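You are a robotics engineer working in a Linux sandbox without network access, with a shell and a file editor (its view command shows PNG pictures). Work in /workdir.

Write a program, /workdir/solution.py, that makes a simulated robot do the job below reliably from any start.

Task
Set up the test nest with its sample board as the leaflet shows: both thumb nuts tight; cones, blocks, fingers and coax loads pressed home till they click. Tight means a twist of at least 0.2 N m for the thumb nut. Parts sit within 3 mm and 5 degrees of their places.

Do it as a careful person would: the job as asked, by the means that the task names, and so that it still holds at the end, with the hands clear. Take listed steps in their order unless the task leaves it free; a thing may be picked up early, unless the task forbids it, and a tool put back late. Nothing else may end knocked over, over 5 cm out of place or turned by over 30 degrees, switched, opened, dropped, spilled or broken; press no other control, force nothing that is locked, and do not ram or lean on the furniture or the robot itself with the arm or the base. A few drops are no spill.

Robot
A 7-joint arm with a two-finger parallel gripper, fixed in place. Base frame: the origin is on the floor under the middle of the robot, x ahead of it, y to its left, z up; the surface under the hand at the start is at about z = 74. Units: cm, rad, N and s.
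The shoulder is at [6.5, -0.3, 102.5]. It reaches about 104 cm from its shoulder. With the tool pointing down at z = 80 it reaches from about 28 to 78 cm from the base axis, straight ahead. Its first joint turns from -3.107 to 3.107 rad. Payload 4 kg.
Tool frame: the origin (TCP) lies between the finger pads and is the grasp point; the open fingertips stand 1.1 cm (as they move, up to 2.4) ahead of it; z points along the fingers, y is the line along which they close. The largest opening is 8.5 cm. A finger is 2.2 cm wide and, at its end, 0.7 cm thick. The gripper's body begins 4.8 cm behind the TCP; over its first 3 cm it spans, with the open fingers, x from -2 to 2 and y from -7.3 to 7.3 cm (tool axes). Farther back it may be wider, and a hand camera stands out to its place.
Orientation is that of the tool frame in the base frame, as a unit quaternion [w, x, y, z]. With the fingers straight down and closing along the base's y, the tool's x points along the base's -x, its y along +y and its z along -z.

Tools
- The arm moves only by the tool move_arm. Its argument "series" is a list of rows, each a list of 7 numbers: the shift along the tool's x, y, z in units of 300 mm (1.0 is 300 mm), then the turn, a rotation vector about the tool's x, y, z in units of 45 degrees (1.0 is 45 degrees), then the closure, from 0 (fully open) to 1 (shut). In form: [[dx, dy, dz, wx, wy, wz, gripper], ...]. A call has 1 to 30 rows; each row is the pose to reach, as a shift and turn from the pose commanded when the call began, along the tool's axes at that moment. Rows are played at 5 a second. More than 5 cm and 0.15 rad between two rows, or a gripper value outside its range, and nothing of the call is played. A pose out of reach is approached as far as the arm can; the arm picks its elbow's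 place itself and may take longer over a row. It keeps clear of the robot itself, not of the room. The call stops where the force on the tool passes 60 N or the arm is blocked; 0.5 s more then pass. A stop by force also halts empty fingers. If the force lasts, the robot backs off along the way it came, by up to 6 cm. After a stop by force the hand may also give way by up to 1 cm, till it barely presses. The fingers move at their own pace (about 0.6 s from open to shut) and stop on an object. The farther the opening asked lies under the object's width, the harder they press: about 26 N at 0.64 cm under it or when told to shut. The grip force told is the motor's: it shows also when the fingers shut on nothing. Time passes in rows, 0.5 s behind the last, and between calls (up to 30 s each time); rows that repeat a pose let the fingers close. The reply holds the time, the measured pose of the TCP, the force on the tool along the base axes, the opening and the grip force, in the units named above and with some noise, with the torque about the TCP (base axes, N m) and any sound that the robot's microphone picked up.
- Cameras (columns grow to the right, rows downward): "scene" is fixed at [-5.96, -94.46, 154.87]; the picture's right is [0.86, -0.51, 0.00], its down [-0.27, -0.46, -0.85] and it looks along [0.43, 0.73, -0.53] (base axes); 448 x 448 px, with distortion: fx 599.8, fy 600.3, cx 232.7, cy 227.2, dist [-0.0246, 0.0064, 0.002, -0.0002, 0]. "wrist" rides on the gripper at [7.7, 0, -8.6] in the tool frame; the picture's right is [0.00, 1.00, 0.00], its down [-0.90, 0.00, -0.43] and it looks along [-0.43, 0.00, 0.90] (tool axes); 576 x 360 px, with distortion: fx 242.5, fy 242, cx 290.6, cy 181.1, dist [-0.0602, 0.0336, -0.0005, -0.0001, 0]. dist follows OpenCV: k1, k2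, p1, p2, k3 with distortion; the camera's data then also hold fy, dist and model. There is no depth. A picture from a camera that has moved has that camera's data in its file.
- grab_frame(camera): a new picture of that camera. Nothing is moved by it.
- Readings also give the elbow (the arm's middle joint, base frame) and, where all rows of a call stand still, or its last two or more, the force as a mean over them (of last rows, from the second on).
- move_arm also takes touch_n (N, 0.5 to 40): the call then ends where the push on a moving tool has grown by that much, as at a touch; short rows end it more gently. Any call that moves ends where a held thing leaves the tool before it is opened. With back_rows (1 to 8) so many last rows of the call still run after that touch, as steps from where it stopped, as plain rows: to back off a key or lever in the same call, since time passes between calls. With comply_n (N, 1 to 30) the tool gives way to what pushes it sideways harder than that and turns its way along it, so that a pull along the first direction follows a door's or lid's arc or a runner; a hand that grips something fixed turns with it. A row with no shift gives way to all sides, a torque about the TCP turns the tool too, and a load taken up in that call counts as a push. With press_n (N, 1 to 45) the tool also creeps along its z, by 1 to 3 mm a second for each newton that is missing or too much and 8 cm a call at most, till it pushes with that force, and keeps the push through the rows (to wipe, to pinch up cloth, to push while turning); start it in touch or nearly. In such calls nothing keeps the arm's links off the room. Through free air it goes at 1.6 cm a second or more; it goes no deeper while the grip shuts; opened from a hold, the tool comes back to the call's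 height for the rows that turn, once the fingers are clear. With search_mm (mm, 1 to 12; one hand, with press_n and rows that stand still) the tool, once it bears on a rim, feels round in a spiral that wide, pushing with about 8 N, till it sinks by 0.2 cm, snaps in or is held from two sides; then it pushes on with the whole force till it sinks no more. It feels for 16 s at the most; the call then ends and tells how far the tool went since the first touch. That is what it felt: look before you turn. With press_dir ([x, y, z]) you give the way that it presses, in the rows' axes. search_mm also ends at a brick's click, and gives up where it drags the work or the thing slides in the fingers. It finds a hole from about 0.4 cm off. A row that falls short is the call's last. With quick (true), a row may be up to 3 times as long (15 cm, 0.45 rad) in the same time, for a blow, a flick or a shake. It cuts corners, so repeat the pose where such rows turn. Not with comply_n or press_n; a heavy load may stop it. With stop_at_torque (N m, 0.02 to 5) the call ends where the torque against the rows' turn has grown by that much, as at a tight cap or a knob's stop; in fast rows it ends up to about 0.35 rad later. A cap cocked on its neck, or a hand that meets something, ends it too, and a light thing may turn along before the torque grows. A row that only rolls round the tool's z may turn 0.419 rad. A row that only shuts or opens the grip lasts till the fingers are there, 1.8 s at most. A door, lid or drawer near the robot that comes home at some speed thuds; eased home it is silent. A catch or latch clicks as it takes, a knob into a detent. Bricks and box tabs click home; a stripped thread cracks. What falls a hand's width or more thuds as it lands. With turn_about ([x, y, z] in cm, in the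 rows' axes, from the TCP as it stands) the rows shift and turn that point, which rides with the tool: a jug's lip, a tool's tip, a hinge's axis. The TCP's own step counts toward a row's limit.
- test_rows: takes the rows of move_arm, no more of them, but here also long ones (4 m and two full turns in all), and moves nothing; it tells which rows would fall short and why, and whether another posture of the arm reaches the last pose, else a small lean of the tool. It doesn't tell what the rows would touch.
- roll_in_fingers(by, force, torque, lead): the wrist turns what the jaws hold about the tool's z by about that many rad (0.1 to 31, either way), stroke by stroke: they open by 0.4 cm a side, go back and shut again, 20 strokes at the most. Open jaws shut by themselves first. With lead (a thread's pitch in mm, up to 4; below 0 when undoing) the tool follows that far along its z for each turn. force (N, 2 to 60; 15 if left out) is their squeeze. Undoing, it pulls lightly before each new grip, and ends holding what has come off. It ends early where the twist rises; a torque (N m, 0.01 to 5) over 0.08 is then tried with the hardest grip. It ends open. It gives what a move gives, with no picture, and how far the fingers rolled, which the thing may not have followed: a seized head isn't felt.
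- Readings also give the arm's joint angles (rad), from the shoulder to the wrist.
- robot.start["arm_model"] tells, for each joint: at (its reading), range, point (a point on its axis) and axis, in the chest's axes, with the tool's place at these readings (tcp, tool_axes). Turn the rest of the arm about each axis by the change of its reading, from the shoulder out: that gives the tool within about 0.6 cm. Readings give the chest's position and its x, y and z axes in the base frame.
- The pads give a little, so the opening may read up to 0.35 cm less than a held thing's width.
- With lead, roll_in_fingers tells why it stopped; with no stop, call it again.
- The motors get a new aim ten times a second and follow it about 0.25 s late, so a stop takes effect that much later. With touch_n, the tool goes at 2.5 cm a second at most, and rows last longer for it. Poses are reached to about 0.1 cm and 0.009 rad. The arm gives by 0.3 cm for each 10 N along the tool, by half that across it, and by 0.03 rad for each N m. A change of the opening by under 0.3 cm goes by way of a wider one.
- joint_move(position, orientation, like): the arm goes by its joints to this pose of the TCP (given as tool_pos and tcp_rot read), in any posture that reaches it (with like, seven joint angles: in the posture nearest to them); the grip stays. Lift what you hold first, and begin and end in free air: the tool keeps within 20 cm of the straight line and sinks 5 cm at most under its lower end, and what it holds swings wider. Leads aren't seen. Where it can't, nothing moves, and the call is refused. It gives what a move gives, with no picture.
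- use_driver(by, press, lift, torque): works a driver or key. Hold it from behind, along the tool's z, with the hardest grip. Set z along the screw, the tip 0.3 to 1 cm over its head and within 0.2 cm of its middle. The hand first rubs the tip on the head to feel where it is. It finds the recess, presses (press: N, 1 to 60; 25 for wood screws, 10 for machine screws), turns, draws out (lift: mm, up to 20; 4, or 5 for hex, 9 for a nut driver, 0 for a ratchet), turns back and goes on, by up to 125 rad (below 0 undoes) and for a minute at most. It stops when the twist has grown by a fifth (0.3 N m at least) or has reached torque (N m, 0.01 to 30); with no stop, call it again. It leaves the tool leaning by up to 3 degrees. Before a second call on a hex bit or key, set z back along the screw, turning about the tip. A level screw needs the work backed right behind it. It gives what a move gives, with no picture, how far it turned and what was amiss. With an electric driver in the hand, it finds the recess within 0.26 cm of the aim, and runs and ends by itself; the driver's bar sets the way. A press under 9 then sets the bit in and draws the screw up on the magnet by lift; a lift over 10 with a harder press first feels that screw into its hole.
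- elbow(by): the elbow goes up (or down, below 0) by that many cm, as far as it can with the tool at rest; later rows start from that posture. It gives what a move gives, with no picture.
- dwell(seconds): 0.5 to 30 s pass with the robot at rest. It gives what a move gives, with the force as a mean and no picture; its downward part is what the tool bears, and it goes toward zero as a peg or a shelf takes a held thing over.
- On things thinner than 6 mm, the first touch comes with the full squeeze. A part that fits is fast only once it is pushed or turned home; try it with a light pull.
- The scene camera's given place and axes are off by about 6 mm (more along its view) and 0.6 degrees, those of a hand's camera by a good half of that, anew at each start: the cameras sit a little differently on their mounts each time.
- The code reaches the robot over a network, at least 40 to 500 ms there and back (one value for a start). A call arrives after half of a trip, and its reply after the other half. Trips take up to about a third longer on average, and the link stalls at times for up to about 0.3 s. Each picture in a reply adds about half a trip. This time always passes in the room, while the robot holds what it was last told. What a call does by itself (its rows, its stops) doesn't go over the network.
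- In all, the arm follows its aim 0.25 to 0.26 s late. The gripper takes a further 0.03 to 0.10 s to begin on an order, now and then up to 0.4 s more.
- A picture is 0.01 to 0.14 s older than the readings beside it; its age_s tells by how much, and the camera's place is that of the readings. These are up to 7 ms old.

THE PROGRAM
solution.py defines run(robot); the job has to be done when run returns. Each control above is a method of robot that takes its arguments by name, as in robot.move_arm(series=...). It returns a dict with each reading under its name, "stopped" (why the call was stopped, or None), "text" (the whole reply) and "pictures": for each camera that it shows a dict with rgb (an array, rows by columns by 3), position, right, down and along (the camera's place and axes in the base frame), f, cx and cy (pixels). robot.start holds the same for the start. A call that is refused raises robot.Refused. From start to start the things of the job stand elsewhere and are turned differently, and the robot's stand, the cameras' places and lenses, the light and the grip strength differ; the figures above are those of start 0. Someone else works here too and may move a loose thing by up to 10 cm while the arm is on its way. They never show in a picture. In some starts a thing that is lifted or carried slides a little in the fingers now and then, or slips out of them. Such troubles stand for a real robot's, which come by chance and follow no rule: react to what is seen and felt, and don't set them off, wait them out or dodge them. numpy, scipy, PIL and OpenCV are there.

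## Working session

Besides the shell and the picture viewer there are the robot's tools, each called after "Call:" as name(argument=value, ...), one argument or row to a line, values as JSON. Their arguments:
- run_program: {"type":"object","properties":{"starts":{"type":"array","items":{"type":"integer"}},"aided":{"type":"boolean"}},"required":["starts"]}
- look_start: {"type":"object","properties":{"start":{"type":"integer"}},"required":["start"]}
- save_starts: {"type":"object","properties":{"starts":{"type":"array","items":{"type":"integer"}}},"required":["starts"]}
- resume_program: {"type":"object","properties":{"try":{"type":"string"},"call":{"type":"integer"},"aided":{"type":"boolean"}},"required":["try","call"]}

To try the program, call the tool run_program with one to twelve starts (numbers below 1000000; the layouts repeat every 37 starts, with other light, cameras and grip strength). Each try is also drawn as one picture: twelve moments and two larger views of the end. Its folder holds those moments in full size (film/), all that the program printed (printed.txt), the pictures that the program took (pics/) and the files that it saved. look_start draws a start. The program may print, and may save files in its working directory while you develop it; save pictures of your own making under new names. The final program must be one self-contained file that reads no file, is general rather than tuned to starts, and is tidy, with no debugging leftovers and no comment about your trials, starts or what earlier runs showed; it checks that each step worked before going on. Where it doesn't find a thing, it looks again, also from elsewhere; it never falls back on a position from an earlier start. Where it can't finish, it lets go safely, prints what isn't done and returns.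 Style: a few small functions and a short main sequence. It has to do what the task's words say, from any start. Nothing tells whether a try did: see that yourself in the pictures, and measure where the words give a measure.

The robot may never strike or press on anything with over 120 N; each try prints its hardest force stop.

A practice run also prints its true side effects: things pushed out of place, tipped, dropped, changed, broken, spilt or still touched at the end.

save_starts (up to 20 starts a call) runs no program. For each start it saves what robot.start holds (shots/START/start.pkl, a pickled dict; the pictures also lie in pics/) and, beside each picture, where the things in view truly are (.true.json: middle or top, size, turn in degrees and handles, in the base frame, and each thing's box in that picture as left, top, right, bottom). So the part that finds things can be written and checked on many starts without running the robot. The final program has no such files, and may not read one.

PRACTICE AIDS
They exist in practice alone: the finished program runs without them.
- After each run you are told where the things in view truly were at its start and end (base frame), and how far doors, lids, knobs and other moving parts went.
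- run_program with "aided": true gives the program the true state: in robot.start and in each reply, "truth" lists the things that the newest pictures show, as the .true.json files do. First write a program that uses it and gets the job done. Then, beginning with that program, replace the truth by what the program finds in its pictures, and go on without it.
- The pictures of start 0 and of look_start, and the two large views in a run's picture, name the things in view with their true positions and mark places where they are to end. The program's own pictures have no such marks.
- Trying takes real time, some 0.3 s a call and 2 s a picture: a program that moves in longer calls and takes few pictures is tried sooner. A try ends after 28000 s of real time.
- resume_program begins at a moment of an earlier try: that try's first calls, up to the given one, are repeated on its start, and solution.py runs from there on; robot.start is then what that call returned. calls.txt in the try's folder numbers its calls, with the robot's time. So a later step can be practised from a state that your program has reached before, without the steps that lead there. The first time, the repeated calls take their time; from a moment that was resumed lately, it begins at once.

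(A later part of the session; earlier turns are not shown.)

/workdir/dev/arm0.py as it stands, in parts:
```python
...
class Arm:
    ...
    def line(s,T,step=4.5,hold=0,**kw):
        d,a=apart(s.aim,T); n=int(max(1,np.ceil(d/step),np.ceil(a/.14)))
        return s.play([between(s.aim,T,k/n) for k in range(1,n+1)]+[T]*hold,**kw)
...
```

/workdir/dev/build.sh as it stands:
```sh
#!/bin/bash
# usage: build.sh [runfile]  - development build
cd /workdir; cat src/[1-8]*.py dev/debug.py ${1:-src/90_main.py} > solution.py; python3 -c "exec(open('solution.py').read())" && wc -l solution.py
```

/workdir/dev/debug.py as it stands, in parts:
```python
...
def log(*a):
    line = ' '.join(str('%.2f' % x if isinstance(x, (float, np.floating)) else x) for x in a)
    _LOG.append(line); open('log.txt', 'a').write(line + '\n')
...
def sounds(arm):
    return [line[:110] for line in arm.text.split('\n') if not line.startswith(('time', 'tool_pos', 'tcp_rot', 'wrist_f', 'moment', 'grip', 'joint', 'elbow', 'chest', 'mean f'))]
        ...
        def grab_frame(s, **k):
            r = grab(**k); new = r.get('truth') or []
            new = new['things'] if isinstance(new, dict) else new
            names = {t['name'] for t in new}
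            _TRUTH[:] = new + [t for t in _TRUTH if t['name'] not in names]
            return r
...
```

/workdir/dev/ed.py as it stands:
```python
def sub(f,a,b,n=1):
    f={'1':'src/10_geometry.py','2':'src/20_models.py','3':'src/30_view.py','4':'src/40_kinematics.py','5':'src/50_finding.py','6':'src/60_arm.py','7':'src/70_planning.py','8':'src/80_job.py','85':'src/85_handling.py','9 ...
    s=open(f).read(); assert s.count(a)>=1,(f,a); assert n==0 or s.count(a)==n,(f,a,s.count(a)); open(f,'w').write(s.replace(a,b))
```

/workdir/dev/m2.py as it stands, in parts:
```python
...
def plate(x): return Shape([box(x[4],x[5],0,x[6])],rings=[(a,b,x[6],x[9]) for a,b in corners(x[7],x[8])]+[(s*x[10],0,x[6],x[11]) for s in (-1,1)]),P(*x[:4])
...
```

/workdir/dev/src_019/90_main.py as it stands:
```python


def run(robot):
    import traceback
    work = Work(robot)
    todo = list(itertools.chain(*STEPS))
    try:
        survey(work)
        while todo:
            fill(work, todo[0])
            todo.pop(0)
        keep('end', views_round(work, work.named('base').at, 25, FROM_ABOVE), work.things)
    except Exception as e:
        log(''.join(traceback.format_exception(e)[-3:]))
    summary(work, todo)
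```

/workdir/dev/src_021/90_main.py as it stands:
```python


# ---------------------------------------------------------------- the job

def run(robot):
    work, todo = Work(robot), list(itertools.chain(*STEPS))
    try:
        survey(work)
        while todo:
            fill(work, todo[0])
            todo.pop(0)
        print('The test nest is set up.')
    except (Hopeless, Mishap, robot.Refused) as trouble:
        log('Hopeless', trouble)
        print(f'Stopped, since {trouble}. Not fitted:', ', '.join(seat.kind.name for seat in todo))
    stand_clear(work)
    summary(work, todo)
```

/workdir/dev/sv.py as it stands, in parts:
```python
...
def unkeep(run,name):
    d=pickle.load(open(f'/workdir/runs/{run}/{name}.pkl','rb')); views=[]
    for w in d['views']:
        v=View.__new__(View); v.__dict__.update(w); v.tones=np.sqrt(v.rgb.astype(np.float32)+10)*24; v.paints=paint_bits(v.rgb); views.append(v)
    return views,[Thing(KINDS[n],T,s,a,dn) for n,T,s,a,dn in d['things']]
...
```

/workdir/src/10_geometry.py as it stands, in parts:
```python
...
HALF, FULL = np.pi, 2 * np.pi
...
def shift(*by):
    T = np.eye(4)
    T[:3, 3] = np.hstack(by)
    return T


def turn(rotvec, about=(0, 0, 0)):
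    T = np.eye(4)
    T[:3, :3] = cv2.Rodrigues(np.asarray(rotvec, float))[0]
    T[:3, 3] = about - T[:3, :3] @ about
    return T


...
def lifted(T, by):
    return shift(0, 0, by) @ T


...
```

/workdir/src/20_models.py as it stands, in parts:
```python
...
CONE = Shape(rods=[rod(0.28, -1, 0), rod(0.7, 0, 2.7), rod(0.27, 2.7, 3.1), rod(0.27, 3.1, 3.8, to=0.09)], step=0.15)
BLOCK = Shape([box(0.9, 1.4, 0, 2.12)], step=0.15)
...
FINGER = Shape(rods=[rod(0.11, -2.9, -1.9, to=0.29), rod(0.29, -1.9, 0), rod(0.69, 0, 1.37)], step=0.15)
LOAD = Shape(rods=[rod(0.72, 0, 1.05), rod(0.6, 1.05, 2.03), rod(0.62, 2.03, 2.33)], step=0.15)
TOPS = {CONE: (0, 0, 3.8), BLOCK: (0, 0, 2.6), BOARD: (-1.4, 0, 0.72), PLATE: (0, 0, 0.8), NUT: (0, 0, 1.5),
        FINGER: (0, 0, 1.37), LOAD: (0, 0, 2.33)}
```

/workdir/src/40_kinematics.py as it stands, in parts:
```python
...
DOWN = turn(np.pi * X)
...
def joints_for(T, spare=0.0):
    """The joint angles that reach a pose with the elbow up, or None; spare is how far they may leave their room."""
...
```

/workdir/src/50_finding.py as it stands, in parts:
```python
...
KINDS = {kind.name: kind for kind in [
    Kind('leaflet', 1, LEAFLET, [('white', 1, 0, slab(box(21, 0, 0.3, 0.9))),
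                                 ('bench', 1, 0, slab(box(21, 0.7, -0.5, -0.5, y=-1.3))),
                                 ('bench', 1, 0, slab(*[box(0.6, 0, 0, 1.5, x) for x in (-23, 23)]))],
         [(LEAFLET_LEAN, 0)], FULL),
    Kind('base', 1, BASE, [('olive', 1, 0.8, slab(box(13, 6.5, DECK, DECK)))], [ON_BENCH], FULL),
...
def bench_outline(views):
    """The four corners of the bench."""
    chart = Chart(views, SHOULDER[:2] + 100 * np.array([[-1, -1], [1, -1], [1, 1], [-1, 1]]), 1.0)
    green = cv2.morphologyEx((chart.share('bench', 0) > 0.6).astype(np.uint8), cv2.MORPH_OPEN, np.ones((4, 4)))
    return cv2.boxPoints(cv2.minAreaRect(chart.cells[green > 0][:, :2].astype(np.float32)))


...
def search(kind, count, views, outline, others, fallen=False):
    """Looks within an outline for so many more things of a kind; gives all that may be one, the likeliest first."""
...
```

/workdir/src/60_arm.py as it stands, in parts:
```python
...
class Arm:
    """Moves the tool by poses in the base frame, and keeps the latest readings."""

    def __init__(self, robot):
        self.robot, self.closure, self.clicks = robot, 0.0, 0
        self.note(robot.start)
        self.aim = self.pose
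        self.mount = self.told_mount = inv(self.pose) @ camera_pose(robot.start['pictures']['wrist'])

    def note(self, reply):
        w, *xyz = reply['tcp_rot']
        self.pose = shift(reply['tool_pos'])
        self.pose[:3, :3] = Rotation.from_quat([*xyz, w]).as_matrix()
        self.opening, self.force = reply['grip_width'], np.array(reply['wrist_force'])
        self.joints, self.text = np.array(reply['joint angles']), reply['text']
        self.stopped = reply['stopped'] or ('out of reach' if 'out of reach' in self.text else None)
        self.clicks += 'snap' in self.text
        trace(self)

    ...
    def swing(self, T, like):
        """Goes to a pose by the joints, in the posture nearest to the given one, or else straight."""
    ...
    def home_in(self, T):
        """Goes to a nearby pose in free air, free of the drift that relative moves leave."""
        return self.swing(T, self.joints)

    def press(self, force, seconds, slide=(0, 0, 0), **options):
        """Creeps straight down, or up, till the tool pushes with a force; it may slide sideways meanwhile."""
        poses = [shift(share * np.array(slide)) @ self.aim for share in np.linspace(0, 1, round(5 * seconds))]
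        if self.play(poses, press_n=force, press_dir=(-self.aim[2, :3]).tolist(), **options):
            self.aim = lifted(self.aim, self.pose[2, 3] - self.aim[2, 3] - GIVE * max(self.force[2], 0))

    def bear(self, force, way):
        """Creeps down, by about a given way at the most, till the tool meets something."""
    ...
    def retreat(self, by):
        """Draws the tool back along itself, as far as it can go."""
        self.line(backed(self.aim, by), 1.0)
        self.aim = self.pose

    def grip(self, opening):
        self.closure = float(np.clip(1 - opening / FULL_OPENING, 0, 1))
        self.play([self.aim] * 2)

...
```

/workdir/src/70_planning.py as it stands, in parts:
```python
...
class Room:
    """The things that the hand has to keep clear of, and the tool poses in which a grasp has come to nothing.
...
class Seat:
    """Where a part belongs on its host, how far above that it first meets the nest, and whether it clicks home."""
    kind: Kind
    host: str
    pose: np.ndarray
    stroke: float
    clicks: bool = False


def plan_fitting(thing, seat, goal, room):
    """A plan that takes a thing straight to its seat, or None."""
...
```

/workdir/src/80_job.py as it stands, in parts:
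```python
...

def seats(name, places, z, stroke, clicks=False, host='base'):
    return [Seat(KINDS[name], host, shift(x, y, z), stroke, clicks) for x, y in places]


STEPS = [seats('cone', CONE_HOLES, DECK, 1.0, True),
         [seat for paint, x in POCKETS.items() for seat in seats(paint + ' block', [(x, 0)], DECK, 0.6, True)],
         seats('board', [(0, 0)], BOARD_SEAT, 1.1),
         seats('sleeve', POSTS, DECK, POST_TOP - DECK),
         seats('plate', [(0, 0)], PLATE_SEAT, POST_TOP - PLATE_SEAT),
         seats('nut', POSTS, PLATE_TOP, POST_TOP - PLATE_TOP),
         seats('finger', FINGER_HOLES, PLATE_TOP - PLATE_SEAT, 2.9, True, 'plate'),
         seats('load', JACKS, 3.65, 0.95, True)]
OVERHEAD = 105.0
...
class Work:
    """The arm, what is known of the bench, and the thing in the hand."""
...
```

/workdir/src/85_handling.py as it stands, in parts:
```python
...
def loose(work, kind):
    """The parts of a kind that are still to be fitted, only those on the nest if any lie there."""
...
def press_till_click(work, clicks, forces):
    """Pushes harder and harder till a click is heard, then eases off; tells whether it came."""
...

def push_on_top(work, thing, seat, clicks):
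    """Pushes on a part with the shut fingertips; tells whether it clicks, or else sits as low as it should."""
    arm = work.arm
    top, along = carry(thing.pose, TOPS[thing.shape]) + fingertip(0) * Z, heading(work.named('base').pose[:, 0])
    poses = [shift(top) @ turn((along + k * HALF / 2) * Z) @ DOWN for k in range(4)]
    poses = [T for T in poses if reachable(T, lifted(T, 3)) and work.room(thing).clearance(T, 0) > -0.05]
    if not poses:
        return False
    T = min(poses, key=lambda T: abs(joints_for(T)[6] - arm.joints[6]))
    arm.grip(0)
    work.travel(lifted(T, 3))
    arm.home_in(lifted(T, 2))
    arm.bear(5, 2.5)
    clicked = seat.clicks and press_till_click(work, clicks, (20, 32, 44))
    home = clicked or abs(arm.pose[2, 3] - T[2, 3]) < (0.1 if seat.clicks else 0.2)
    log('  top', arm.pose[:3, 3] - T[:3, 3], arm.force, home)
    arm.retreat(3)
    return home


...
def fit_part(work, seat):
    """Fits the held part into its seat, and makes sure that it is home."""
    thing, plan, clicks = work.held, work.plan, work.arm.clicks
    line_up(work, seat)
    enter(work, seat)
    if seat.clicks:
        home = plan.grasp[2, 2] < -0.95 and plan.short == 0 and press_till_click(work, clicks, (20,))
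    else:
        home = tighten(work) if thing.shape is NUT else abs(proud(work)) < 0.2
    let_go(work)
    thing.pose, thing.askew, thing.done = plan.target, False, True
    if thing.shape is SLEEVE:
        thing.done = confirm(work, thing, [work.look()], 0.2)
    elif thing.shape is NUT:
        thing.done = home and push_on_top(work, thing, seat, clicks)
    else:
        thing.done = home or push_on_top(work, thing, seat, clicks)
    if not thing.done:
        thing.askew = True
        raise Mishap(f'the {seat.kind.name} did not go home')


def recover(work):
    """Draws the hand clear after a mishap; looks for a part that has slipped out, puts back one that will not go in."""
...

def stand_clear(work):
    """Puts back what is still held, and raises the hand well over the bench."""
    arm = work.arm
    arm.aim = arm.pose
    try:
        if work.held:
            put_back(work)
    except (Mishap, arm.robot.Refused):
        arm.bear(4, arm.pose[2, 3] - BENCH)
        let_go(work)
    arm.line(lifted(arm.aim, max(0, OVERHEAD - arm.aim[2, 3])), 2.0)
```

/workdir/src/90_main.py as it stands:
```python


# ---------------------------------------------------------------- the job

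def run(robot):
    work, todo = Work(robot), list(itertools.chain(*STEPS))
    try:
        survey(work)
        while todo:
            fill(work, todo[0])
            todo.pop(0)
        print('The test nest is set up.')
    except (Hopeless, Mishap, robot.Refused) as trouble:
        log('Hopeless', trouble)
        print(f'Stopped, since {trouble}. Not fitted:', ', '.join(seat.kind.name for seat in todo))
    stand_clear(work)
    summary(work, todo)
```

```bash
cd /workdir && cat > dev/run_pop.py <<'EOF'

def run(robot):
    robot.start.setdefault('pictures', {})
    if 'wrist' not in robot.start['pictures']:
        robot.start['pictures'].update(robot.grab_frame(camera='wrist')['pictures'])
    arm = Arm(robot)
    F = [(57.14, 15.98), (57.04, 18.57), (48.28, 18.32)]
    def at(x, y, z, yaw=0.03): return shift(x, y, z) @ turn(yaw * Z) @ DOWN
    def repress():
        arm.grip(0)
        for x, y in F:
            arm.line(at(x, y, 90)); arm.home_in(at(x, y, 88.5))
            arm.bear(5, 2.5); a = sounds(arm); z = arm.pose[2, 3]
            arm.press(20, 1.6); b = sounds(arm)
            arm.press(2, 1.2); print(' repress', (x, y), round(z, 2), a, b, sounds(arm))
            arm.retreat(3)
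    arm.grip(0)
    arm.swing(at(*F[0], 97), joints_for(at(*F[0], 97)))
    for x, y in (48.3, 15.3), (50.5, 15.4), (45.5, 18.8):
        arm.line(at(x, y, 90)); arm.home_in(at(x, y, 88))
        arm.bear(5, 3); print('plate', (x, y), arm.pose[:3, 3], sounds(arm))
        for f in 10, 20:
            arm.press(f, 1.6); print('  ', f, arm.pose[:3, 3], sounds(arm))
        arm.retreat(4)
    repress()
    x, y = F[0]
    arm.grip(2.4); arm.line(at(x, y, 90, HALF / 2 + 0.03)); arm.home_in(at(x, y, 88, HALF / 2 + 0.03)); arm.line(at(x, y, 85.95, HALF / 2 + 0.03), 0.5)
    arm.grip(0); print('grip', (x, y), arm.opening, sounds(arm))
    for k in range(2):
        arm.line(lifted(arm.aim, 0.1)); print(' pull', arm.pose[2, 3].round(2), arm.force, sounds(arm))
    arm.grip(2.4); print(' open', sounds(arm)); arm.retreat(4)
    repress()
EOF
dev/build.sh dev/run_pop.py
```

```text
1780 solution.py
```

Call:
resume_program(
  try="024_start85",
  call=602,
)

```text
start 85: the program ran to its end; ended at 1644 s after 68 calls; force stops 0; side effects: none; picture: runs/026_start85/film.png
truly, at the start (base frame, cm): test nest base middle [52.7, 17.3, 79.3], turned -178.0 degrees; sample board middle [68.6, -35.2, 74.6], turned 106.0 degrees; spacer sleeve middle [48.9, 42.3, 76.5], turned 152.0 degrees; spacer sleeve middle [57.5, 35.4, 76.5], turned 58.0 degrees; press plate middle [49.5, -20.5, 76.0], turned -90.0 degrees; guide cone middle [37.0, 48.0, 78.8], turned -90.0 degrees; guide cone middle [37.0, 43.0, 78.8], turned -90.0 degrees; guide cone middle [37.0, 38.0, 78.8], turned -90.0 degrees; guide cone middle [37.0, 33.0, 78.8], turned -90.0 degrees; probe block middle [52.8, 30.6, 75.3], turned 175.0 degrees; probe block middle [39.2, 57.7, 75.3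], turned -117.0 degrees; probe block middle [34.7, 13.7, 75.3], turned -76.0 degrees; probe block middle [33.8, 60.1, 75.3], turned 70.0 degrees; thumb nut middle [44.3, 4.3, 74.7], turned -5.0 degrees; thumb nut middle [38.3, -7.0, 74.7], turned -59.0 degrees; push finger middle [58.1, 29.1, 74.7], turned -71.0 degrees
truly, at the end (base frame, cm): test nest base middle [52.7, 17.3, 79.3], turned -178.0 degrees; sample board middle [52.7, 17.3, 80.7], turned -178.0 degrees; spacer sleeve middle [63.2, 17.6, 79.9], turned 130.0 degrees; spacer sleeve middle [42.2, 17.0, 79.9], turned 45.0 degrees; press plate middle [52.7, 17.3, 82.8], turned 2.0 degrees; thumb nut middle [42.2, 17.0, 83.9], turned -15.0 degrees; thumb nut middle [63.2, 17.6, 83.9], turned -50.0 degrees; push finger middle [49.8, 17.8, 83.9], turned 143.0 degrees; push finger middle [57.2, 16.1, 82.5], turned -13.0 degrees; push finger middle [57.1, 18.7, 82.5], turned 19.0 degrees; push finger middle [48.3, 18.5, 82.5], turned -21.0 degrees; coax load middle [55.5, 22.3, 78.9], turned -87.0 degrees; coax load middle [49.5, 22.2, 78.9], turned 69.0 degrees; leaflet middle [82.8, 14.4, 87.3], turned -104.0 degrees
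plate (48.3, 15.3) [48.31 15.26 85.57] []
   10 [48.31 15.26 85.57] []
   20 [48.3  15.26 85.57] []
plate (50.5, 15.4) [50.52 15.45 85.57] []
   10 [50.52 15.45 85.57] []
   20 [50.52 15.45 85.57] []
plate (45.5, 18.8) [45.54 18.81 85.58] []
   10 [45.54 18.81 85.58] []
   20 [45.54 18.81 85.58] []
 repress (57.14, 15.98) 87.01 [] [] []
 repress (57.04, 18.57) 86.98 [] [] []
 repress (48.28, 18.32) 86.98 [] [] []
grip (57.14, 15.98) 1.31 []
 pull 86.07 [-0.8 -0.5  0.8] ['heard: pop']
 pull 86.18 [ 1.5  0.9 -0.5] []
 open []
 repress (57.14, 15.98) 86.99 ['heard: snap'] [] []
 repress (57.04, 18.57) 86.99 [] [] []
 repress (48.28, 18.32) 86.98 [] [] []
```

```bash
cd /workdir && cat dev/ed.py && diff -r dev/src_024 src | head -80; cat src/50_finding.py
```

```text
def sub(f,a,b,n=1):
    f={'1':'src/10_geometry.py','2':'src/20_models.py','3':'src/30_view.py','4':'src/40_kinematics.py','5':'src/50_finding.py','6':'src/60_arm.py','7':'src/70_planning.py','8':'src/80_job.py','85':'src/85_handling.py','9':'src/90_main.py'}.get(f,f)
    s=open(f).read(); assert s.count(a)>=1,(f,a); assert n==0 or s.count(a)==n,(f,a,s.count(a)); open(f,'w').write(s.replace(a,b))
diff -r dev/src_024/10_geometry.py src/10_geometry.py
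68a69,72
> def is_upright(T):
>     return T[2, 2] > 0.85
> 
> 
diff -r dev/src_024/50_finding.py src/50_finding.py
176c176
<     points = carry(thing.pose, core(patch))
---
>     points = core(patch, thing.pose)
214,215c214,217
< def core(shape):
<     return 0.75 * shape.skin[::2] + 0.25 * shape.middle
---
> def core(shape, T):
>     """Points within a shape at a pose; the pin of one that stands is left out, as it may be sunk in a hole."""
>     skin = shape.skin[shape.skin[:, 2] >= 0] if is_upright(T) else shape.skin
>     return carry(T, 0.75 * skin[::2] + 0.25 * (skin.min(0) + skin.max(0)) / 2)
220c222
<     points = carry(T, core(kind.shape))
---
>     points = core(kind.shape, T)
diff -r dev/src_024/70_planning.py src/70_planning.py
152,155d151
< def is_upright(T):
<     return T[2, 2] > 0.85
< 
< 
190c186
<         return Z, FINGERTIP_GAP if shape is FINGER and pointing[2] < -0.95 else grip.floor
---
>         return Z, 0.25 if shape is FINGER and pointing[2] < -0.95 else grip.floor
diff -r dev/src_024/85_handling.py src/85_handling.py
52a53
>     missed, thing.askew = abs(arm.opening - plan.width) > 0.4, True
54c55,56
<     thing.askew = True
---
>     if missed:
>         find_part(work, thing)
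150c152,154
<     raise Hopeless(f'there is no way to take the {seat.kind.name}')
---
>     if things[0].score > SEEN_WELL:
>         raise Hopeless(f'there is no way to take the {seat.kind.name}')
>     return find_part(work, things[0])
180c184
<     arm = work.arm
---
>     arm, clicks = work.arm, work.arm.clicks
183c187
<     if proud(work) > min(seat.stroke - 0.25, 3):
---
>     if arm.clicks == clicks and proud(work) > min(seat.stroke - 0.25, 3):
186c190
<     if arm.opening < work.plan.width - 0.5 or proud(work) > seat.stroke - 0.25:
---
>     if arm.clicks == clicks and (arm.opening < work.plan.width - 0.5 or proud(work) > seat.stroke - 0.25):
194,196c198,201
<         if arm.clicks == clicks:
<             arm.press(force, 1.6)
<             state(work, f'press {force}')
---
>         arm.press(force, 1.6)
>         state(work, f'press {force}')
>         if arm.clicks > clicks:
>             break


# ---------------------------------------------------------------- finding things

@dataclass(eq=False)
class Kind:
    """A sort of thing. It looks the same after a turn by its period about its z (0: after any turn).

    A patch is a paint, its weight, the weight against it on the rim round the patch, and the patch's shape.
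    A rest is a pose in which the thing is laid out, and the level over the bench that bears it.
    """
    name: str
    count: int
    shape: Shape
    patches: list
    rests: list
    period: float = 0.0

    @property
    def small(self):
        return self.shape.radius < 3


@dataclass(eq=False)
class Thing:
    kind: Kind
    pose: np.ndarray
    score: float = 0.0
    askew: bool = False
    done: bool = False

    @property
    def shape(self):
        return self.kind.shape

    @property
    def at(self):
        return carry(self.pose, self.shape.middle)

    @property
    def skin(self):
        return carry(self.pose, self.shape.skin)

    def distance(self, points):
        return self.shape.distance(carry(inv(self.pose), points))


def slab(*boxes):
    return Shape(boxes)


def resting(shape, attitude):
    return lifted(attitude, -carry(attitude, shape.skin)[:, 2].min())


UPRIGHT, SIDEWAYS, ON_SIDE, UPSIDE_DOWN = np.eye(4), turn(HALF / 2 * Z), turn(HALF / 2 * Y), turn(HALF * X)
ON_END = ON_SIDE @ SIDEWAYS
ON_BENCH, ON_RAILS, IN_HOLDER = (UPRIGHT, 0), (UPRIGHT, 1.6), (UPRIGHT, 3.4)
KINDS = {kind.name: kind for kind in [
    Kind('leaflet', 1, LEAFLET, [('white', 1, 0, slab(box(21, 0, 0.3, 0.9))),
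                                 ('bench', 1, 0, slab(box(21, 0.7, -0.5, -0.5, y=-1.3))),
                                 ('bench', 1, 0, slab(*[box(0.6, 0, 0, 1.5, x) for x in (-23, 23)]))],
         [(LEAFLET_LEAN, 0)], FULL),
    Kind('base', 1, BASE, [('olive', 1, 0.8, slab(box(13, 6.5, DECK, DECK)))], [ON_BENCH], FULL),
    Kind('plate', 1, PLATE, [('amber', 1, 0.8, PLATE)], [ON_RAILS, ON_BENCH], HALF),
    Kind('holder', 1, HOLDER, [('grey', 1, 0.8, slab(box(10.8, 4.5, 2, 2)))], [ON_BENCH], HALF),
    Kind('board', 1, BOARD, [('resist', 1, 0.8, slab(BOARD.boxes[0])), ('white', 0.6, 0.8, slab(*BOARD.boxes[1:3]))],
         [ON_BENCH, ON_RAILS], FULL),
    Kind('tray', 1, TRAY, [('grey', 1, 0.8, slab(box(7.5, 9.5, 0.3, 0.3)))], [ON_BENCH], HALF),
    *[Kind(paint + ' block', 1, BLOCK, [(paint, 1, 0.8, BLOCK)], [ON_BENCH], HALF) for paint in POCKETS],
    Kind('cone', 4, CONE, [('white', 1, 0.8, CONE)], [IN_HOLDER]),
    Kind('sleeve', 2, SLEEVE, [('black', 1, 0.8, SLEEVE)], [ON_BENCH]),
    Kind('nut', 2, NUT, [('brass', 1, 0.8, NUT)], [ON_BENCH]),
    Kind('finger', 4, FINGER, [('amber', 1, 0.8, FINGER)], [(resting(FINGER, ON_SIDE), 0), IN_HOLDER]),
    Kind('load', 2, LOAD, [('blue', 1, 0.8, Shape(rods=[rod(0.25, 2.05, 2.33), rod(0.55, 2.05, 2.33)]))], [ON_BENCH])]}
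RESTING, ASKEW = np.array([1, 1, 0, 0, 0, 0.2]), np.array([1, 1, 1, 0.2, 0.2, 0.2])
IN_FINGERS = np.array([0.3, 0.05, 0.3, 0.01, 0.1, 0.01])
SEEN, SEEN_WELL, SEEN_CLEARLY = 0.4, 0.55, 0.65
WIDE_REACHES = (12, 9, 6, 4, 2.5, 1.5)
LOOK_ALIKES = {'yellow': [PLATE], 'amber': [PLATE], 'brass': [PLATE], 'black': [TRAY]}


class Chart:
    """A top view of the bench within an outline, put together from several pictures."""

    def __init__(self, views, outline, cell):
        self.views, self.outline, self.cell, self.shares = views, outline, cell, {}
        lo, hi = outline.min(0) - 4, outline.max(0) + 4
        self.cells = np.stack(np.meshgrid(*map(np.arange, lo, hi, (cell, cell)), BENCH), -1)[:, :, 0]
        corners = ((outline - lo) / cell).round().astype(np.int32)
        inside = cv2.fillConvexPoly(np.zeros(self.cells.shape[:2], np.uint8), corners, 1)
        self.inside = cv2.dilate(inside, np.ones((7, 7)))

    def share(self, paint, height):
        """The share of the pictures that show a paint at a height over the bench."""
        height = round(height * 1.5) / 1.5
        if (paint, height) not in self.shares:
            painted, seen = np.zeros((2, *self.inside.shape), np.float32)
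            for view in self.views:
                away = (self.cells[..., :2] - view.eye[:2]) / (view.eye[2] - BENCH)
                window = np.ix_(np.abs(away[:, 0, 1]) < 1.5, np.abs(away[0, :, 0]) < 1.5)
                weight = (1 + (away[window] ** 2).sum(2)) ** -2
                points = self.cells[window].reshape(-1, 3) + height * Z
                bits = view.at(view.paints * view.clear, points).reshape(weight.shape)
                painted[window] += weight * has_paint(bits, paint)
                seen[window] += weight * has_paint(bits, 'any')
            self.shares[paint, height] = painted / np.maximum(seen, 0.02)
        return self.shares[paint, height]

    def response(self, kind, rest):
        """How well the paints at each cell suit a thing that rests there in a given way."""
        total = 0
        for paint, weight, against, shape in kind.patches:
            points = carry(rest, shape.skin)
            half = int(np.abs(points[:, :2]).max() / self.cell) + 5
            patch = np.zeros((2 * half + 1,) * 2, np.float32)
            patch[tuple((points[:, 1::-1] / self.cell).round().astype(int).T + half)] = 1
            patch = cv2.morphologyEx(patch, cv2.MORPH_CLOSE, np.ones((3, 3)))
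            rim = cv2.dilate(patch, np.ones((5, 5))) - patch
            kernel = patch / patch.sum() - against * rim / rim.sum()
            total = total + weight * cv2.filter2D(self.share(paint, points[:, 2].mean()), -1, kernel)
        return self.inside * total / sum(patch[1] for patch in kind.patches)

    def guesses(self, kind, rest):
        """Poses that a thing resting in a given way may have, each with its merit."""
        span = kind.period if abs(rest[2, 2]) > 0.5 else FULL
        rest = shift(*-carry(rest, kind.patches[0][3].middle)[:2], 0) @ rest
        best, best_yaw = np.zeros((2, *self.inside.shape), np.float32)
        for yaw in np.linspace(0, span, max(1, int(span * (3 + 0.5 * kind.shape.radius))), endpoint=False):
            response = self.response(kind, turn(yaw * Z) @ rest)
            best_yaw[response > best] = yaw
            best = np.maximum(best, response)
        peaks = (best == cv2.dilate(best, np.ones((7, 7)))) & (best > 0.15)
        return [(best[cell], shift(self.cells[cell]) @ turn(best_yaw[cell] * Z) @ rest)
                for cell in zip(*np.nonzero(peaks))]


def bench_outline(views):
    """The four corners of the bench."""
    chart = Chart(views, SHOULDER[:2] + 100 * np.array([[-1, -1], [1, -1], [1, 1], [-1, 1]]), 1.0)
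    green = cv2.morphologyEx((chart.share('bench', 0) > 0.6).astype(np.uint8), cv2.MORPH_OPEN, np.ones((4, 4)))
    return cv2.boxPoints(cv2.minAreaRect(chart.cells[green > 0][:, :2].astype(np.float32)))


def within(outline, point):
    """How far a point lies within an outline; below 0 outside it."""
    return cv2.pointPolygonTest(outline, tuple(map(float, point[:2])), True)


def screens_near(point, things, reach=12):
    return [(thing.shape, thing.pose) for thing in things if norm(thing.at - point) < thing.shape.radius + reach]


def tilted_poses(shape, T):
    """The pose, and the pose with each side in turn propped up."""
    points = carry(T, shape.skin)
    long = np.linalg.svd(points[:, :2] - points[:, :2].mean(0), full_matrices=False)[2][0]
    yield T
    for angle, rise in itertools.product(heading(long) + np.arange(4) * HALF / 2, (1.9, 3.8)):
        way = np.array([np.cos(angle), np.sin(angle), 0])
        tilt = turn(np.arcsin(min(rise / max(np.ptp(points @ way), 4), 0.85)) * np.cross(way, Z), points.mean(0))
        yield lifted(tilt @ T, max(0, BENCH - carry(tilt, points)[:, 2].min()))


def refit(kind, starts, views, slack, screens):
    """The best fit from some poses; where that is poor, edges are sought farther off."""
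    best = max((Thing(kind, *fit(kind.shape, start, views, slack, screens)) for start in starts), key=merit)
    if best.score < SEEN_WELL:
        best = max(best, Thing(kind, *fit(kind.shape, best.pose, views, slack, screens, WIDE_REACHES)), key=merit)
    return best


def painted(thing, views, screens):
    """The share of a thing that shows with its paint, in the two pictures that show most of that."""
    paint, _, _, patch = thing.kind.patches[0]
    points = core(patch, thing.pose)
    shares = [np.mean(has_paint(view.at(view.paints, points), paint) & view.shows(points, screens)) for view in views]
    return np.mean(sorted(shares)[-2:])


def pins_showing(T, views):
    """Above 0 where the pictures show a block's pins as its pose has them, below 0 where they show a bare face."""
    total = 0
    for view in views:
        pins = BLOCK_PINS[view.shows(carry(T, BLOCK_PINS), [(BLOCK, T)])]
        if len(pins) > 3:
            pixels = np.array([view.project(carry(T, pins + y * Y)) for y in (-0.3, 0, 0.3)])
            left, pin, right = view.sample(view.tones, pixels)
            total += min(np.median(norm(pin - (left + right) / 2)) - 7.5, 20)
    return total


def settle(kind, T, views, others, askew=False):
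    """Fits a thing near a guessed pose, level or askew; its score counts its edges and its paint."""
    at = carry(T, kind.patches[0][3].middle)
    screens = screens_near(at, others)
    views = sorted(views, key=lambda view: norm(view.eye - at) + 99 * (not view.shows(at[None])[0]))[:5]
    turns = 1 if not kind.period and abs(T[2, 2]) > 0.5 else 8 if kind.shape.radius < 2.1 else 2
    thing = refit(kind, [turn(FULL * k / turns * Z, at) @ T for k in range(turns)], views, RESTING, screens)
    if askew:
        thing = replace(refit(kind, tilted_poses(kind.shape, thing.pose), views, ASKEW, screens), askew=True)
        gaps = [thing.skin[:, 2].min() - BENCH] + [other.distance(thing.skin).min() for other in others]
        thing.score *= gaps[0] > -0.3 and -0.45 < min(gaps) < 0.6
    if kind.shape is BLOCK:
        thing.pose = max(thing.pose, thing.pose @ turn(HALF * Y, BLOCK.middle), key=lambda T: pins_showing(T, views))
    thing.score *= min(1, painted(thing, views, screens) / (0.5 if kind.small else 0.3))
    return thing


def merit(thing):
    return thing.score - 0.06 * thing.askew + 0.015 * thing.pose[2, 2]


def core(shape, T):
    """Points within a shape at a pose; the pin of one that stands is left out, as it may be sunk in a hole."""
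    skin = shape.skin[shape.skin[:, 2] >= 0] if is_upright(T) else shape.skin
    return carry(T, 0.75 * skin[::2] + 0.25 * (skin.min(0) + skin.max(0)) / 2)


def taken(kind, T, others):
    """Whether a pose lies within a thing that is known already."""
    points = core(kind.shape, T)
    return any(np.mean(other.distance(points) < 0.1) > 0.45 for other in others
               if norm(other.at - points[0]) < other.shape.radius + 2 * kind.shape.radius)


def floors(things):
    """The things whose level top could bear a part, each with the height of that top over the bench."""
    return [(thing, round(thing.pose[2, 3] + thing.shape.boxes[0, 2, 1] - BENCH, 1)) for thing in things
            if thing.shape in (BASE, HOLDER, TRAY, BOARD, PLATE) and not thing.askew]


def borne(point, level, things):
    """Whether there is a floor at a level under a point, or close beside it."""
    return level == 0 or any((np.abs(carry(inv(thing.pose), point)[:2]) < thing.shape.boxes[0, :2, 1] + 1).all()
                             for thing, height in floors(things) if height == level)


def attitudes(kind):
    """The ways in which a thing that has fallen may lie."""
    ways = [ON_SIDE, UPSIDE_DOWN] if kind.small else []
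    ways = {BLOCK: [ON_SIDE, ON_END, UPSIDE_DOWN], SLEEVE: [ON_SIDE]}.get(kind.shape, ways)
    return [resting(kind.shape, way) for way in (UPRIGHT, *ways)]


def guesses_for(kind, chart, others, fallen=False, askew=False):
    """Poses that a thing may have, the likeliest first: as laid out, fallen on a floor, or askew at any height."""
    levels = np.arange(0.3, 11, 4 / 3) if askew else {0, *(height for _, height in floors(others))}
    rests = [(rest, level, level < 2) for rest, level in kind.rests]
    rests += [(rest, level, askew) for rest in attitudes(kind) for level in levels if fallen]
    guesses = [(worth, T) for rest, level, anywhere in rests for worth, T in chart.guesses(kind, lifted(rest, level))
               if within(chart.outline, at := carry(T, kind.shape.middle)) > -3
               and (anywhere or borne(at, level, others))]
    return [T for _, T in sorted(guesses, key=lambda guess: -guess[0])[:300] if not taken(kind, T, others)]


def fits_for(kind, count, guesses, views, others, askew, spare):
    """Fits a thing at the likeliest places among some guesses, till so many are plain to see."""
    fits = []
    for _ in range(count + spare):
        sure = [thing for thing in fits if thing.score > SEEN_CLEARLY]
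        guesses = [T for T in guesses if not taken(kind, T, sure)]
        if len(sure) == count or not guesses:
            break
        places = np.array([carry(T, kind.shape.middle)[:2] for T in guesses])
        near = norm(places - places[0]) < 1.5
        rivals, guesses = (list(itertools.compress(guesses, which)) for which in (near, ~near))
        fits.append(max((settle(kind, T, views, others + sure, askew) for T in rivals[:6]), key=merit))
    return fits


def unexplained(view, kind, others):
    """A view without the known things that could be taken for a kind; what lies on the plate still shows."""
    view = view.without([other.skin for other in others if other.kind.small or other.shape is LEAFLET], 3)
    for other in others:
        if other.shape in LOOK_ALIKES.get(kind.patches[0][0], ()):
            if other.shape is PLATE:
                face = view.clear > view.without([other.skin]).clear
                plain = cv2.morphologyEx(view.tones, cv2.MORPH_GRADIENT, np.ones((5, 5))).max(2) < 22
                view.paints = np.where(face & plain, 1, view.paints)
            edges = carry(other.pose, visible_edges(view, other.shape, other.pose)[0])
            view = view.without(edges[:, None] + [-0.05 * Z, 0.05 * Z], 4)
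    return view


def likeliest(kind, count, views, outline):
    """The best fit, if any, from the first few guesses for a large thing that stands on the bench."""
    guesses = guesses_for(kind, Chart(views, outline, 0.6), [])[:count]
    return sorted((settle(kind, T, views, []) for T in guesses), key=merit)[-1:]


def search(kind, count, views, outline, others, fallen=False):
    """Looks within an outline for so many more things of a kind; gives all that may be one, the likeliest first."""
    views = [unexplained(view, kind, others) for view in views]
    chart = Chart(views, outline, 0.4 if kind.shape.radius < 9 else 0.6)
    fits, found = [], []
    for askew in (False, True) if fallen or kind.shape in (BOARD, FINGER) else (False,):
        if sum(thing.score > SEEN_CLEARLY for thing in fits) < count:
            guesses = guesses_for(kind, chart, others, fallen, askew)
            spare = 3 if askew else 14 if fallen and kind.small else 6
            fits += fits_for(kind, count, guesses, views, others, askew, spare)
    for thing in sorted(fits, key=merit, reverse=True):
        if thing.score > SEEN and not taken(kind, thing.pose, others + found):
            found.append(thing)
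    return found
```

```bash
cd /workdir && grep -ho "[^|]*snap[^|]*" runs/0[12]*/trace.txt | sort | uniq -c; grep -ho "[^|]*pop[^|]*" runs/0[12]*/trace.txt | sort | uniq -c; grep -n "clicks" src/*.py dev/*.py | grep -v "^dev/src" | cut -c1-170
python3 - <<'EOF'
exec(open('/workdir/dev/ed.py').read())
sub('6', """        self.clicks += 'snap' in self.text
""", """        heard = self.text.partition('heard:')[2].partition('\\n')[0]
        self.clicks += heard.count('snap') - heard.count('pop')
""")
sub('6', '''    """Moves the tool by poses in the base frame, and keeps the latest readings."""
''', '''    """Moves the tool by poses in the base frame, and keeps the latest readings.

    Its clicks count the parts that have been heard to snap home, less those heard to pop loose.
    """
''')
sub('2', """        FINGER: (0, 0, 1.37), LOAD: (0, 0, 2.33)}
""", """        FINGER: (0, 0, 1.37), LOAD: (0, 0, 2.33)}
CLICKING = CONE, BLOCK, FINGER, LOAD
""")
sub('7', '''    """Where a part belongs on its host, how far above that it first meets the nest, and whether it clicks home."""''',
 '''    """Where a part belongs on its host, and how far above that it first meets the nest."""''')
sub('7', """    stroke: float
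    clicks: bool = False
""", """    stroke: float
""")
sub('8', """def seats(name, places, z, stroke, clicks=False, host='base'):
    return [Seat(KINDS[name], host, shift(x, y, z), stroke, clicks) for x, y in places]""", """def seats(name, places, z, stroke, host='base'):
    return [Seat(KINDS[name], host, shift(x, y, z), stroke) for x, y in places]""")
sub('8', "DECK, 1.0, True)", "DECK, 1.0)")
sub('8', "DECK, 0.6, True)", "DECK, 0.6)")
sub('8', "2.9, True, 'plate')", "2.9, 'plate')")
sub('8', "0.95, True)", "0.95)")
sub('85', "if arm.clicks == clicks and", "if arm.clicks <= clicks and", 2)
sub('85', "def push_on_top(work, thing, seat, clicks):", "def push_on_top(work, thing, clicks, forces=(20, 32, 44)):")
sub('85', """    clicked = seat.clicks and press_till_click(work, clicks, (20, 32, 44))
    home = clicked or abs(arm.pose[2, 3] - T[2, 3]) < (0.1 if seat.clicks else 0.2)
""", """    clicked = thing.shape in CLICKING and press_till_click(work, clicks, forces)
    home = clicked or abs(arm.pose[2, 3] - T[2, 3]) < (0.1 if thing.shape in CLICKING else 0.2)
""")
sub('85', "    if seat.clicks:\n", "    if thing.shape in CLICKING:\n")
sub('85', "push_on_top(work, thing, seat, clicks)", "push_on_top(work, thing, clicks)", 2)
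sub('85', '''def stand_clear(work):''', '''def secure(work):
    """Presses the fitted parts again, one by one, while a click is missing; tells whether all are fast."""
    arm, fitted = work.arm, [thing for thing in work.things if thing.done and thing.shape in CLICKING]
    for thing in reversed(fitted):
        try:
            if arm.clicks < len(fitted):
                log('  note secure', thing.kind.name, arm.clicks, len(fitted))
                push_on_top(work, thing, arm.clicks, (20,))
        except (Mishap, arm.robot.Refused):
            recover(work)
    fast, arm.clicks = arm.clicks >= len(fitted), len(fitted)
    return fast


def stand_clear(work):''')
sub('9', """    work, todo = Work(robot), list(itertools.chain(*STEPS))""", """    work, todo, fast = Work(robot), list(itertools.chain(*STEPS)), True""")
sub('9', """            todo.pop(0)
        print('The test nest is set up.')""", """            todo.pop(0)
            fast &= secure(work)
        print('The test nest is set up.' if fast else 'All parts are fitted, but one has not been heard to click home.')""")
EOF
dev/build.sh; cat dev/t14.py; cat dev/t33.py; ls runs/024_start94 | head -20
```

```text
    681  heard: snap
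     17  heard: snap 
     15  heard: pop
      1  heard: pop 
src/60_arm.py:26:        self.robot, self.closure, self.clicks = robot, 0.0, 0
src/60_arm.py:38:        self.clicks += 'snap' in self.text
src/70_planning.py:261:    """Where a part belongs on its host, how far above that it first meets the nest, and whether it clicks home."""
src/70_planning.py:266:    clicks: bool = False
src/80_job.py:5:def seats(name, places, z, stroke, clicks=False, host='base'):
src/80_job.py:6:    return [Seat(KINDS[name], host, shift(x, y, z), stroke, clicks) for x, y in places]
src/85_handling.py:184:    arm, clicks = work.arm, work.arm.clicks
src/85_handling.py:187:    if arm.clicks == clicks and proud(work) > min(seat.stroke - 0.25, 3):
src/85_handling.py:190:    if arm.clicks == clicks and (arm.opening < work.plan.width - 0.5 or proud(work) > seat.stroke - 0.25):
src/85_handling.py:194:def press_till_click(work, clicks, forces):
src/85_handling.py:200:        if arm.clicks > clicks:
src/85_handling.py:203:    return arm.clicks > clicks
src/85_handling.py:206:def push_on_top(work, thing, seat, clicks):
src/85_handling.py:207:    """Pushes on a part with the shut fingertips; tells whether it clicks, or else sits as low as it should."""
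src/85_handling.py:219:    clicked = seat.clicks and press_till_click(work, clicks, (20, 32, 44))
src/85_handling.py:220:    home = clicked or abs(arm.pose[2, 3] - T[2, 3]) < (0.1 if seat.clicks else 0.2)
src/85_handling.py:240:    thing, plan, clicks = work.held, work.plan, work.arm.clicks
src/85_handling.py:243:    if seat.clicks:
src/85_handling.py:244:        home = plan.grasp[2, 2] < -0.95 and plan.short == 0 and press_till_click(work, clicks, (20,))
src/85_handling.py:252:        thing.done = home and push_on_top(work, thing, seat, clicks)
src/85_handling.py:254:        thing.done = home or push_on_top(work, thing, seat, clicks)
dev/run_r.py:6:    arm.robot, arm.closure, arm.clicks = robot, 0.6, 0
1784 solution.py
exec(open('/workdir/dev/sv.py').read())
for run in sys.argv[1:]:
    views,things=unkeep(run,os.path.basename(sorted(glob.glob(f'runs/{run}/*survey.pkl'))[0])[:-4])
    outline=bench_outline(views); T=things[:1]; t0=time.time(); lack=lambda k:k.count-sum(t.kind is k for t in T); late=[]
    T+=[t for t in things if t.shape is LEAFLET]
    for fallen in False,True:
        for k in KINDS.values():
            if lack(k):
                new=search(k,lack(k),views,outline,T,fallen); T+=new
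                if fallen: late+=[(t.kind.name,round(t.score,2),t.at,t.pose[2,2].round(2),t.askew) for t in new]
    odd=[(t.kind.name,t.at,round(t.score,2)) for t in T if not any(o.kind is t.kind and norm(o.at-t.at)<.4 for o in things)]
    print(run,round(time.time()-t0),[k.name for k in KINDS.values() if lack(k)],sorted((round(float(t.score),2),t.kind.name) for t in T)[:3],'late',late,'odd',odd)
exec(open('/workdir/dev/sv.py').read())
for run in sys.argv[1:]:
    views,things=unkeep(run,'001_survey'); outline=bench_outline(views)
    for seat in itertools.chain(*STEPS[:6]):
        t=next(t for t in things if t.kind is seat.kind and not t.done); t.pose,t.done=things[0].pose@seat.pose,True
    t=next(t for t in things if t.kind.name=='finger' and t.pose[2,2]>0.8); plate=next(t for t in things if t.kind.name=='plate')
    for seat in STEPS[6]:
        p=plan_fitting(t,seat,plate.pose@seat.pose,Room([o for o in things if o is not t],outline)); print(run,p and (round(p.cost,2),p.short,p.grasp[:3,3],p.opening))
001_survey.pkl
003_see.pkl
004_see.pkl
005_hold.pkl
006_see.pkl
007_see.pkl
008_see.pkl
009_hold.pkl
010_see.pkl
011_see.pkl
012_see.pkl
013_hold.pkl
014_see.pkl
015_see.pkl
016_see.pkl
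017_hold.pkl
018_see.pkl
019_see.pkl
020_see.pkl
021_hold.pkl
```

```bash
cd /workdir && sed -i 's/new=search(k,lack(k),views,outline,T,fallen); T+=new/new=search(k,lack(k),views,outline,T,fallen)[:lack(k)]; T+=new/' dev/t14.py && cat dev/sv.py && ls runs | grep 024 && (timeout 560 python3 dev/t14.py 024_start94 024_start85 024_start76 024_start70 > /tmp/a.txt 2>&1 & timeout 560 python3 dev/t14.py 024_start91 024_start87 024_start83 024_start80 > /tmp/b.txt 2>&1; wait); cat /tmp/a.txt /tmp/b.txt | cut -c1-420
```

```text
import pickle,time,glob,json,sys,os
for f in sorted(glob.glob('/workdir/src/[1-8]*.py')): exec(compile(open(f).read(),f,'exec'))
np.set_printoptions(precision=2,suppress=True,linewidth=200)
def P(x,y,z,yaw=0): return shift(x,y,z)@turn(yaw*Z)
def load(k,run='009'):
    d=f'/workdir/runs/{run}_start{k}/'; pics=[pickle.load(open(d+f'S{i}.pkl','rb')) for i in range(len(glob.glob(d+'S*.pkl')))]
    views=[]
    for p in pics:
        T=shift(p['tool_pos']); T[:3,:3]=p['R']; views.append(View(p,T,inv(T)@camera_pose(p))); [views[-1].cover(carry(T,list(itertools.product(*(b+[-.2,.2]))))) for b in hand_boxes(8.54)[:8]]
    truth=json.load(open(f'/workdir/shots/{k%37}/pics/000_scene.true.json'))
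    truth=truth if isinstance(truth,list) else truth['things']
    for p in pics:
        for t in p['truth'] or []:
            if not any(o['name']==t['name'] and norm(np.subtract(o['centre'],t['centre']))<.6 for o in truth): truth.append(t)
    return views,truth
class Th:
    def __init__(s,shape,pose,name=''): s.shape=shape; s.pose=pose; s.name=name
    at=property(lambda s:s.pose[:3,3])
SH={'test nest base':BASE,'sample board':BOARD,'spacer sleeve':SLEEVE,'press plate':PLATE,'guide cone':CONE,'probe block':BLOCK,'thumb nut':NUT,'push finger':FINGER}
def true_things(truth):
    out=[]
    for t in truth:
        sh=SH.get(t['name'])
        if sh is None: print('other',t); continue
        c=np.array(t['centre']); y=np.radians(t['yaw'])
        if t['name']=='push finger':
            if t['tilt']<80: continue
            T=P(*c,y)@turn(np.pi/2*X)@shift(-sh.middle)
        elif t['tilt']>2: continue
        else: T=P(c[0],c[1],t['foot_top_z'][0]+(1 if sh is CONE else 0),y)
        out.append(Th(sh,T,t['name']))
    return out
def draw(view,items,S=3,crop=None):
    im=cv2.resize(view.rgb[:,:,::-1],None,fx=S,fy=S,interpolation=cv2.INTER_CUBIC)
    for sh,T in items:
        e=visible_edges(view,sh,T,[i for i in items if i[1] is not T])[0]
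        if len(e):
            for u in view.project(carry(T,e)): cv2.circle(im,tuple(int(x) for x in ((u+.5)*S-.5)*16),11,(255,0,255),-1,cv2.LINE_AA,4)
    if crop is not None:
        c,w,h=crop; u=view.project(np.array([c],float))[0]*S; im=cv2.getRectSubPix(im,(w,h),(float(u[0]),float(u[1])))
    return im
def unkeep(run,name):
    d=pickle.load(open(f'/workdir/runs/{run}/{name}.pkl','rb')); views=[]
    for w in d['views']:
        v=View.__new__(View); v.__dict__.update(w); v.tones=np.sqrt(v.rgb.astype(np.float32)+10)*24; v.paints=paint_bits(v.rgb); views.append(v)
    return views,[Thing(KINDS[n],T,s,a,dn) for n,T,s,a,dn in d['things']]
def crop(view,im,c,w,h,S):
    u=view.project(np.array([c],float))[0]*S; return cv2.getRectSubPix(im,(w,h),(float(u[0]),float(u[1])))
024_start74
024_start76
024_start78
024_start80
024_start83
024_start85
024_start87
024_start90
024_start91
024_start94
024_start94 6 [] [(0.53, 'leaflet'), (0.58, 'tray'), (0.61, 'load')] late [] odd [('finger', array([41.98, 43.  , 76.64]), 0.73)]
024_start85 8 [] [(0.49, 'leaflet'), (0.61, 'tray'), (0.63, 'holder')] late [] odd []
024_start76 10 [] [(0.54, 'holder'), (0.54, 'leaflet'), (0.6, 'load')] late [] odd []
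Traceback (most recent call last):
  File "/workdir/dev/t14.py", line 3, in <module>
    views,things=unkeep(run,os.path.basename(sorted(glob.glob(f'runs/{run}/*survey.pkl'))[0])[:-4])
                                             ~~~~~~~~~~~~~~~~~~~~~~~~~~~~~~~~~~~~~~~~~~~~^^^
IndexError: list index out of range
024_start91 12 [] [(0.51, 'leaflet'), (0.55, 'tray'), (0.63, 'holder')] late [] odd []
024_start87 11 [] [(0.49, 'holder'), (0.49, 'tray'), (0.55, 'leaflet')] late [] odd []
024_start83 8 [] [(0.48, 'leaflet'), (0.52, 'tray'), (0.55, 'holder')] late [] odd []
024_start80 9 [] [(0.58, 'tray'), (0.62, 'leaflet'), (0.64, 'holder')] late [] odd []
```

```bash
cd /workdir && cat > dev/t34.py <<'EOF'
exec(open('/workdir/dev/sv.py').read())
views,things=unkeep('024_start94','001_survey'); outline=bench_outline(views)
k=KINDS['finger']; print([(t.at,round(t.score,2),t.pose[2,2].round(2)) for t in things if t.kind is k])
things=[t for t in things if t.kind is not k]; things+=search(k,4,views,outline,things)[:4]
print([(t.at,round(t.score,2),t.pose[2,2].round(2)) for t in things if t.kind is k])
for seat in itertools.chain(*STEPS[:6]):
    t=next(t for t in things if t.kind is seat.kind and not t.done); t.pose,t.done=things[0].pose@seat.pose,True
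t=next(t for t in things if t.kind.name=='finger' and t.pose[2,2]>0.8); plate=next(t for t in things if t.kind.name=='plate')
for seat in STEPS[6]:
    p=plan_fitting(t,seat,plate.pose@seat.pose,Room([o for o in things if o is not t],outline)); print(p and (round(p.cost,2),p.short,p.grasp[:3,3],p.opening))
EOF
python3 dev/t34.py; du -sh runs; df -h /workdir | tail -1; dev/build.sh; rm -rf dev/src_027; cp -r src dev/src_027
```

```text
[(array([51.  , 58.4 , 74.69]), 0.75, np.float64(-0.0)), (array([34.94, 22.24, 74.69]), 0.73, np.float64(-0.0)), (array([40.6 , 61.  , 74.69]), 0.69, np.float64(-0.0))]
[(array([51.  , 58.4 , 74.69]), 0.75, np.float64(-0.0)), (array([41.98, 43.  , 76.64]), 0.73, np.float64(1.0)), (array([34.94, 22.24, 74.69]), 0.73, np.float64(-0.0)), (array([40.6 , 61.  , 74.69]), 0.69, np.float64(-0.0))]
(np.float64(1.7), 0.0, array([0.  , 0.  , 2.73]), 2.48)
(np.float64(1.69), 0.0, array([0.  , 0.  , 2.73]), 2.48)
(np.float64(1.7), 0.0, array([0.  , 0.  , 2.73]), 2.48)
(np.float64(1.69), 0.0, array([0.  , 0.  , 2.73]), 2.48)
9.2G	runs
/dev/vda        252G   11G   71G  14% /
1784 solution.py
```

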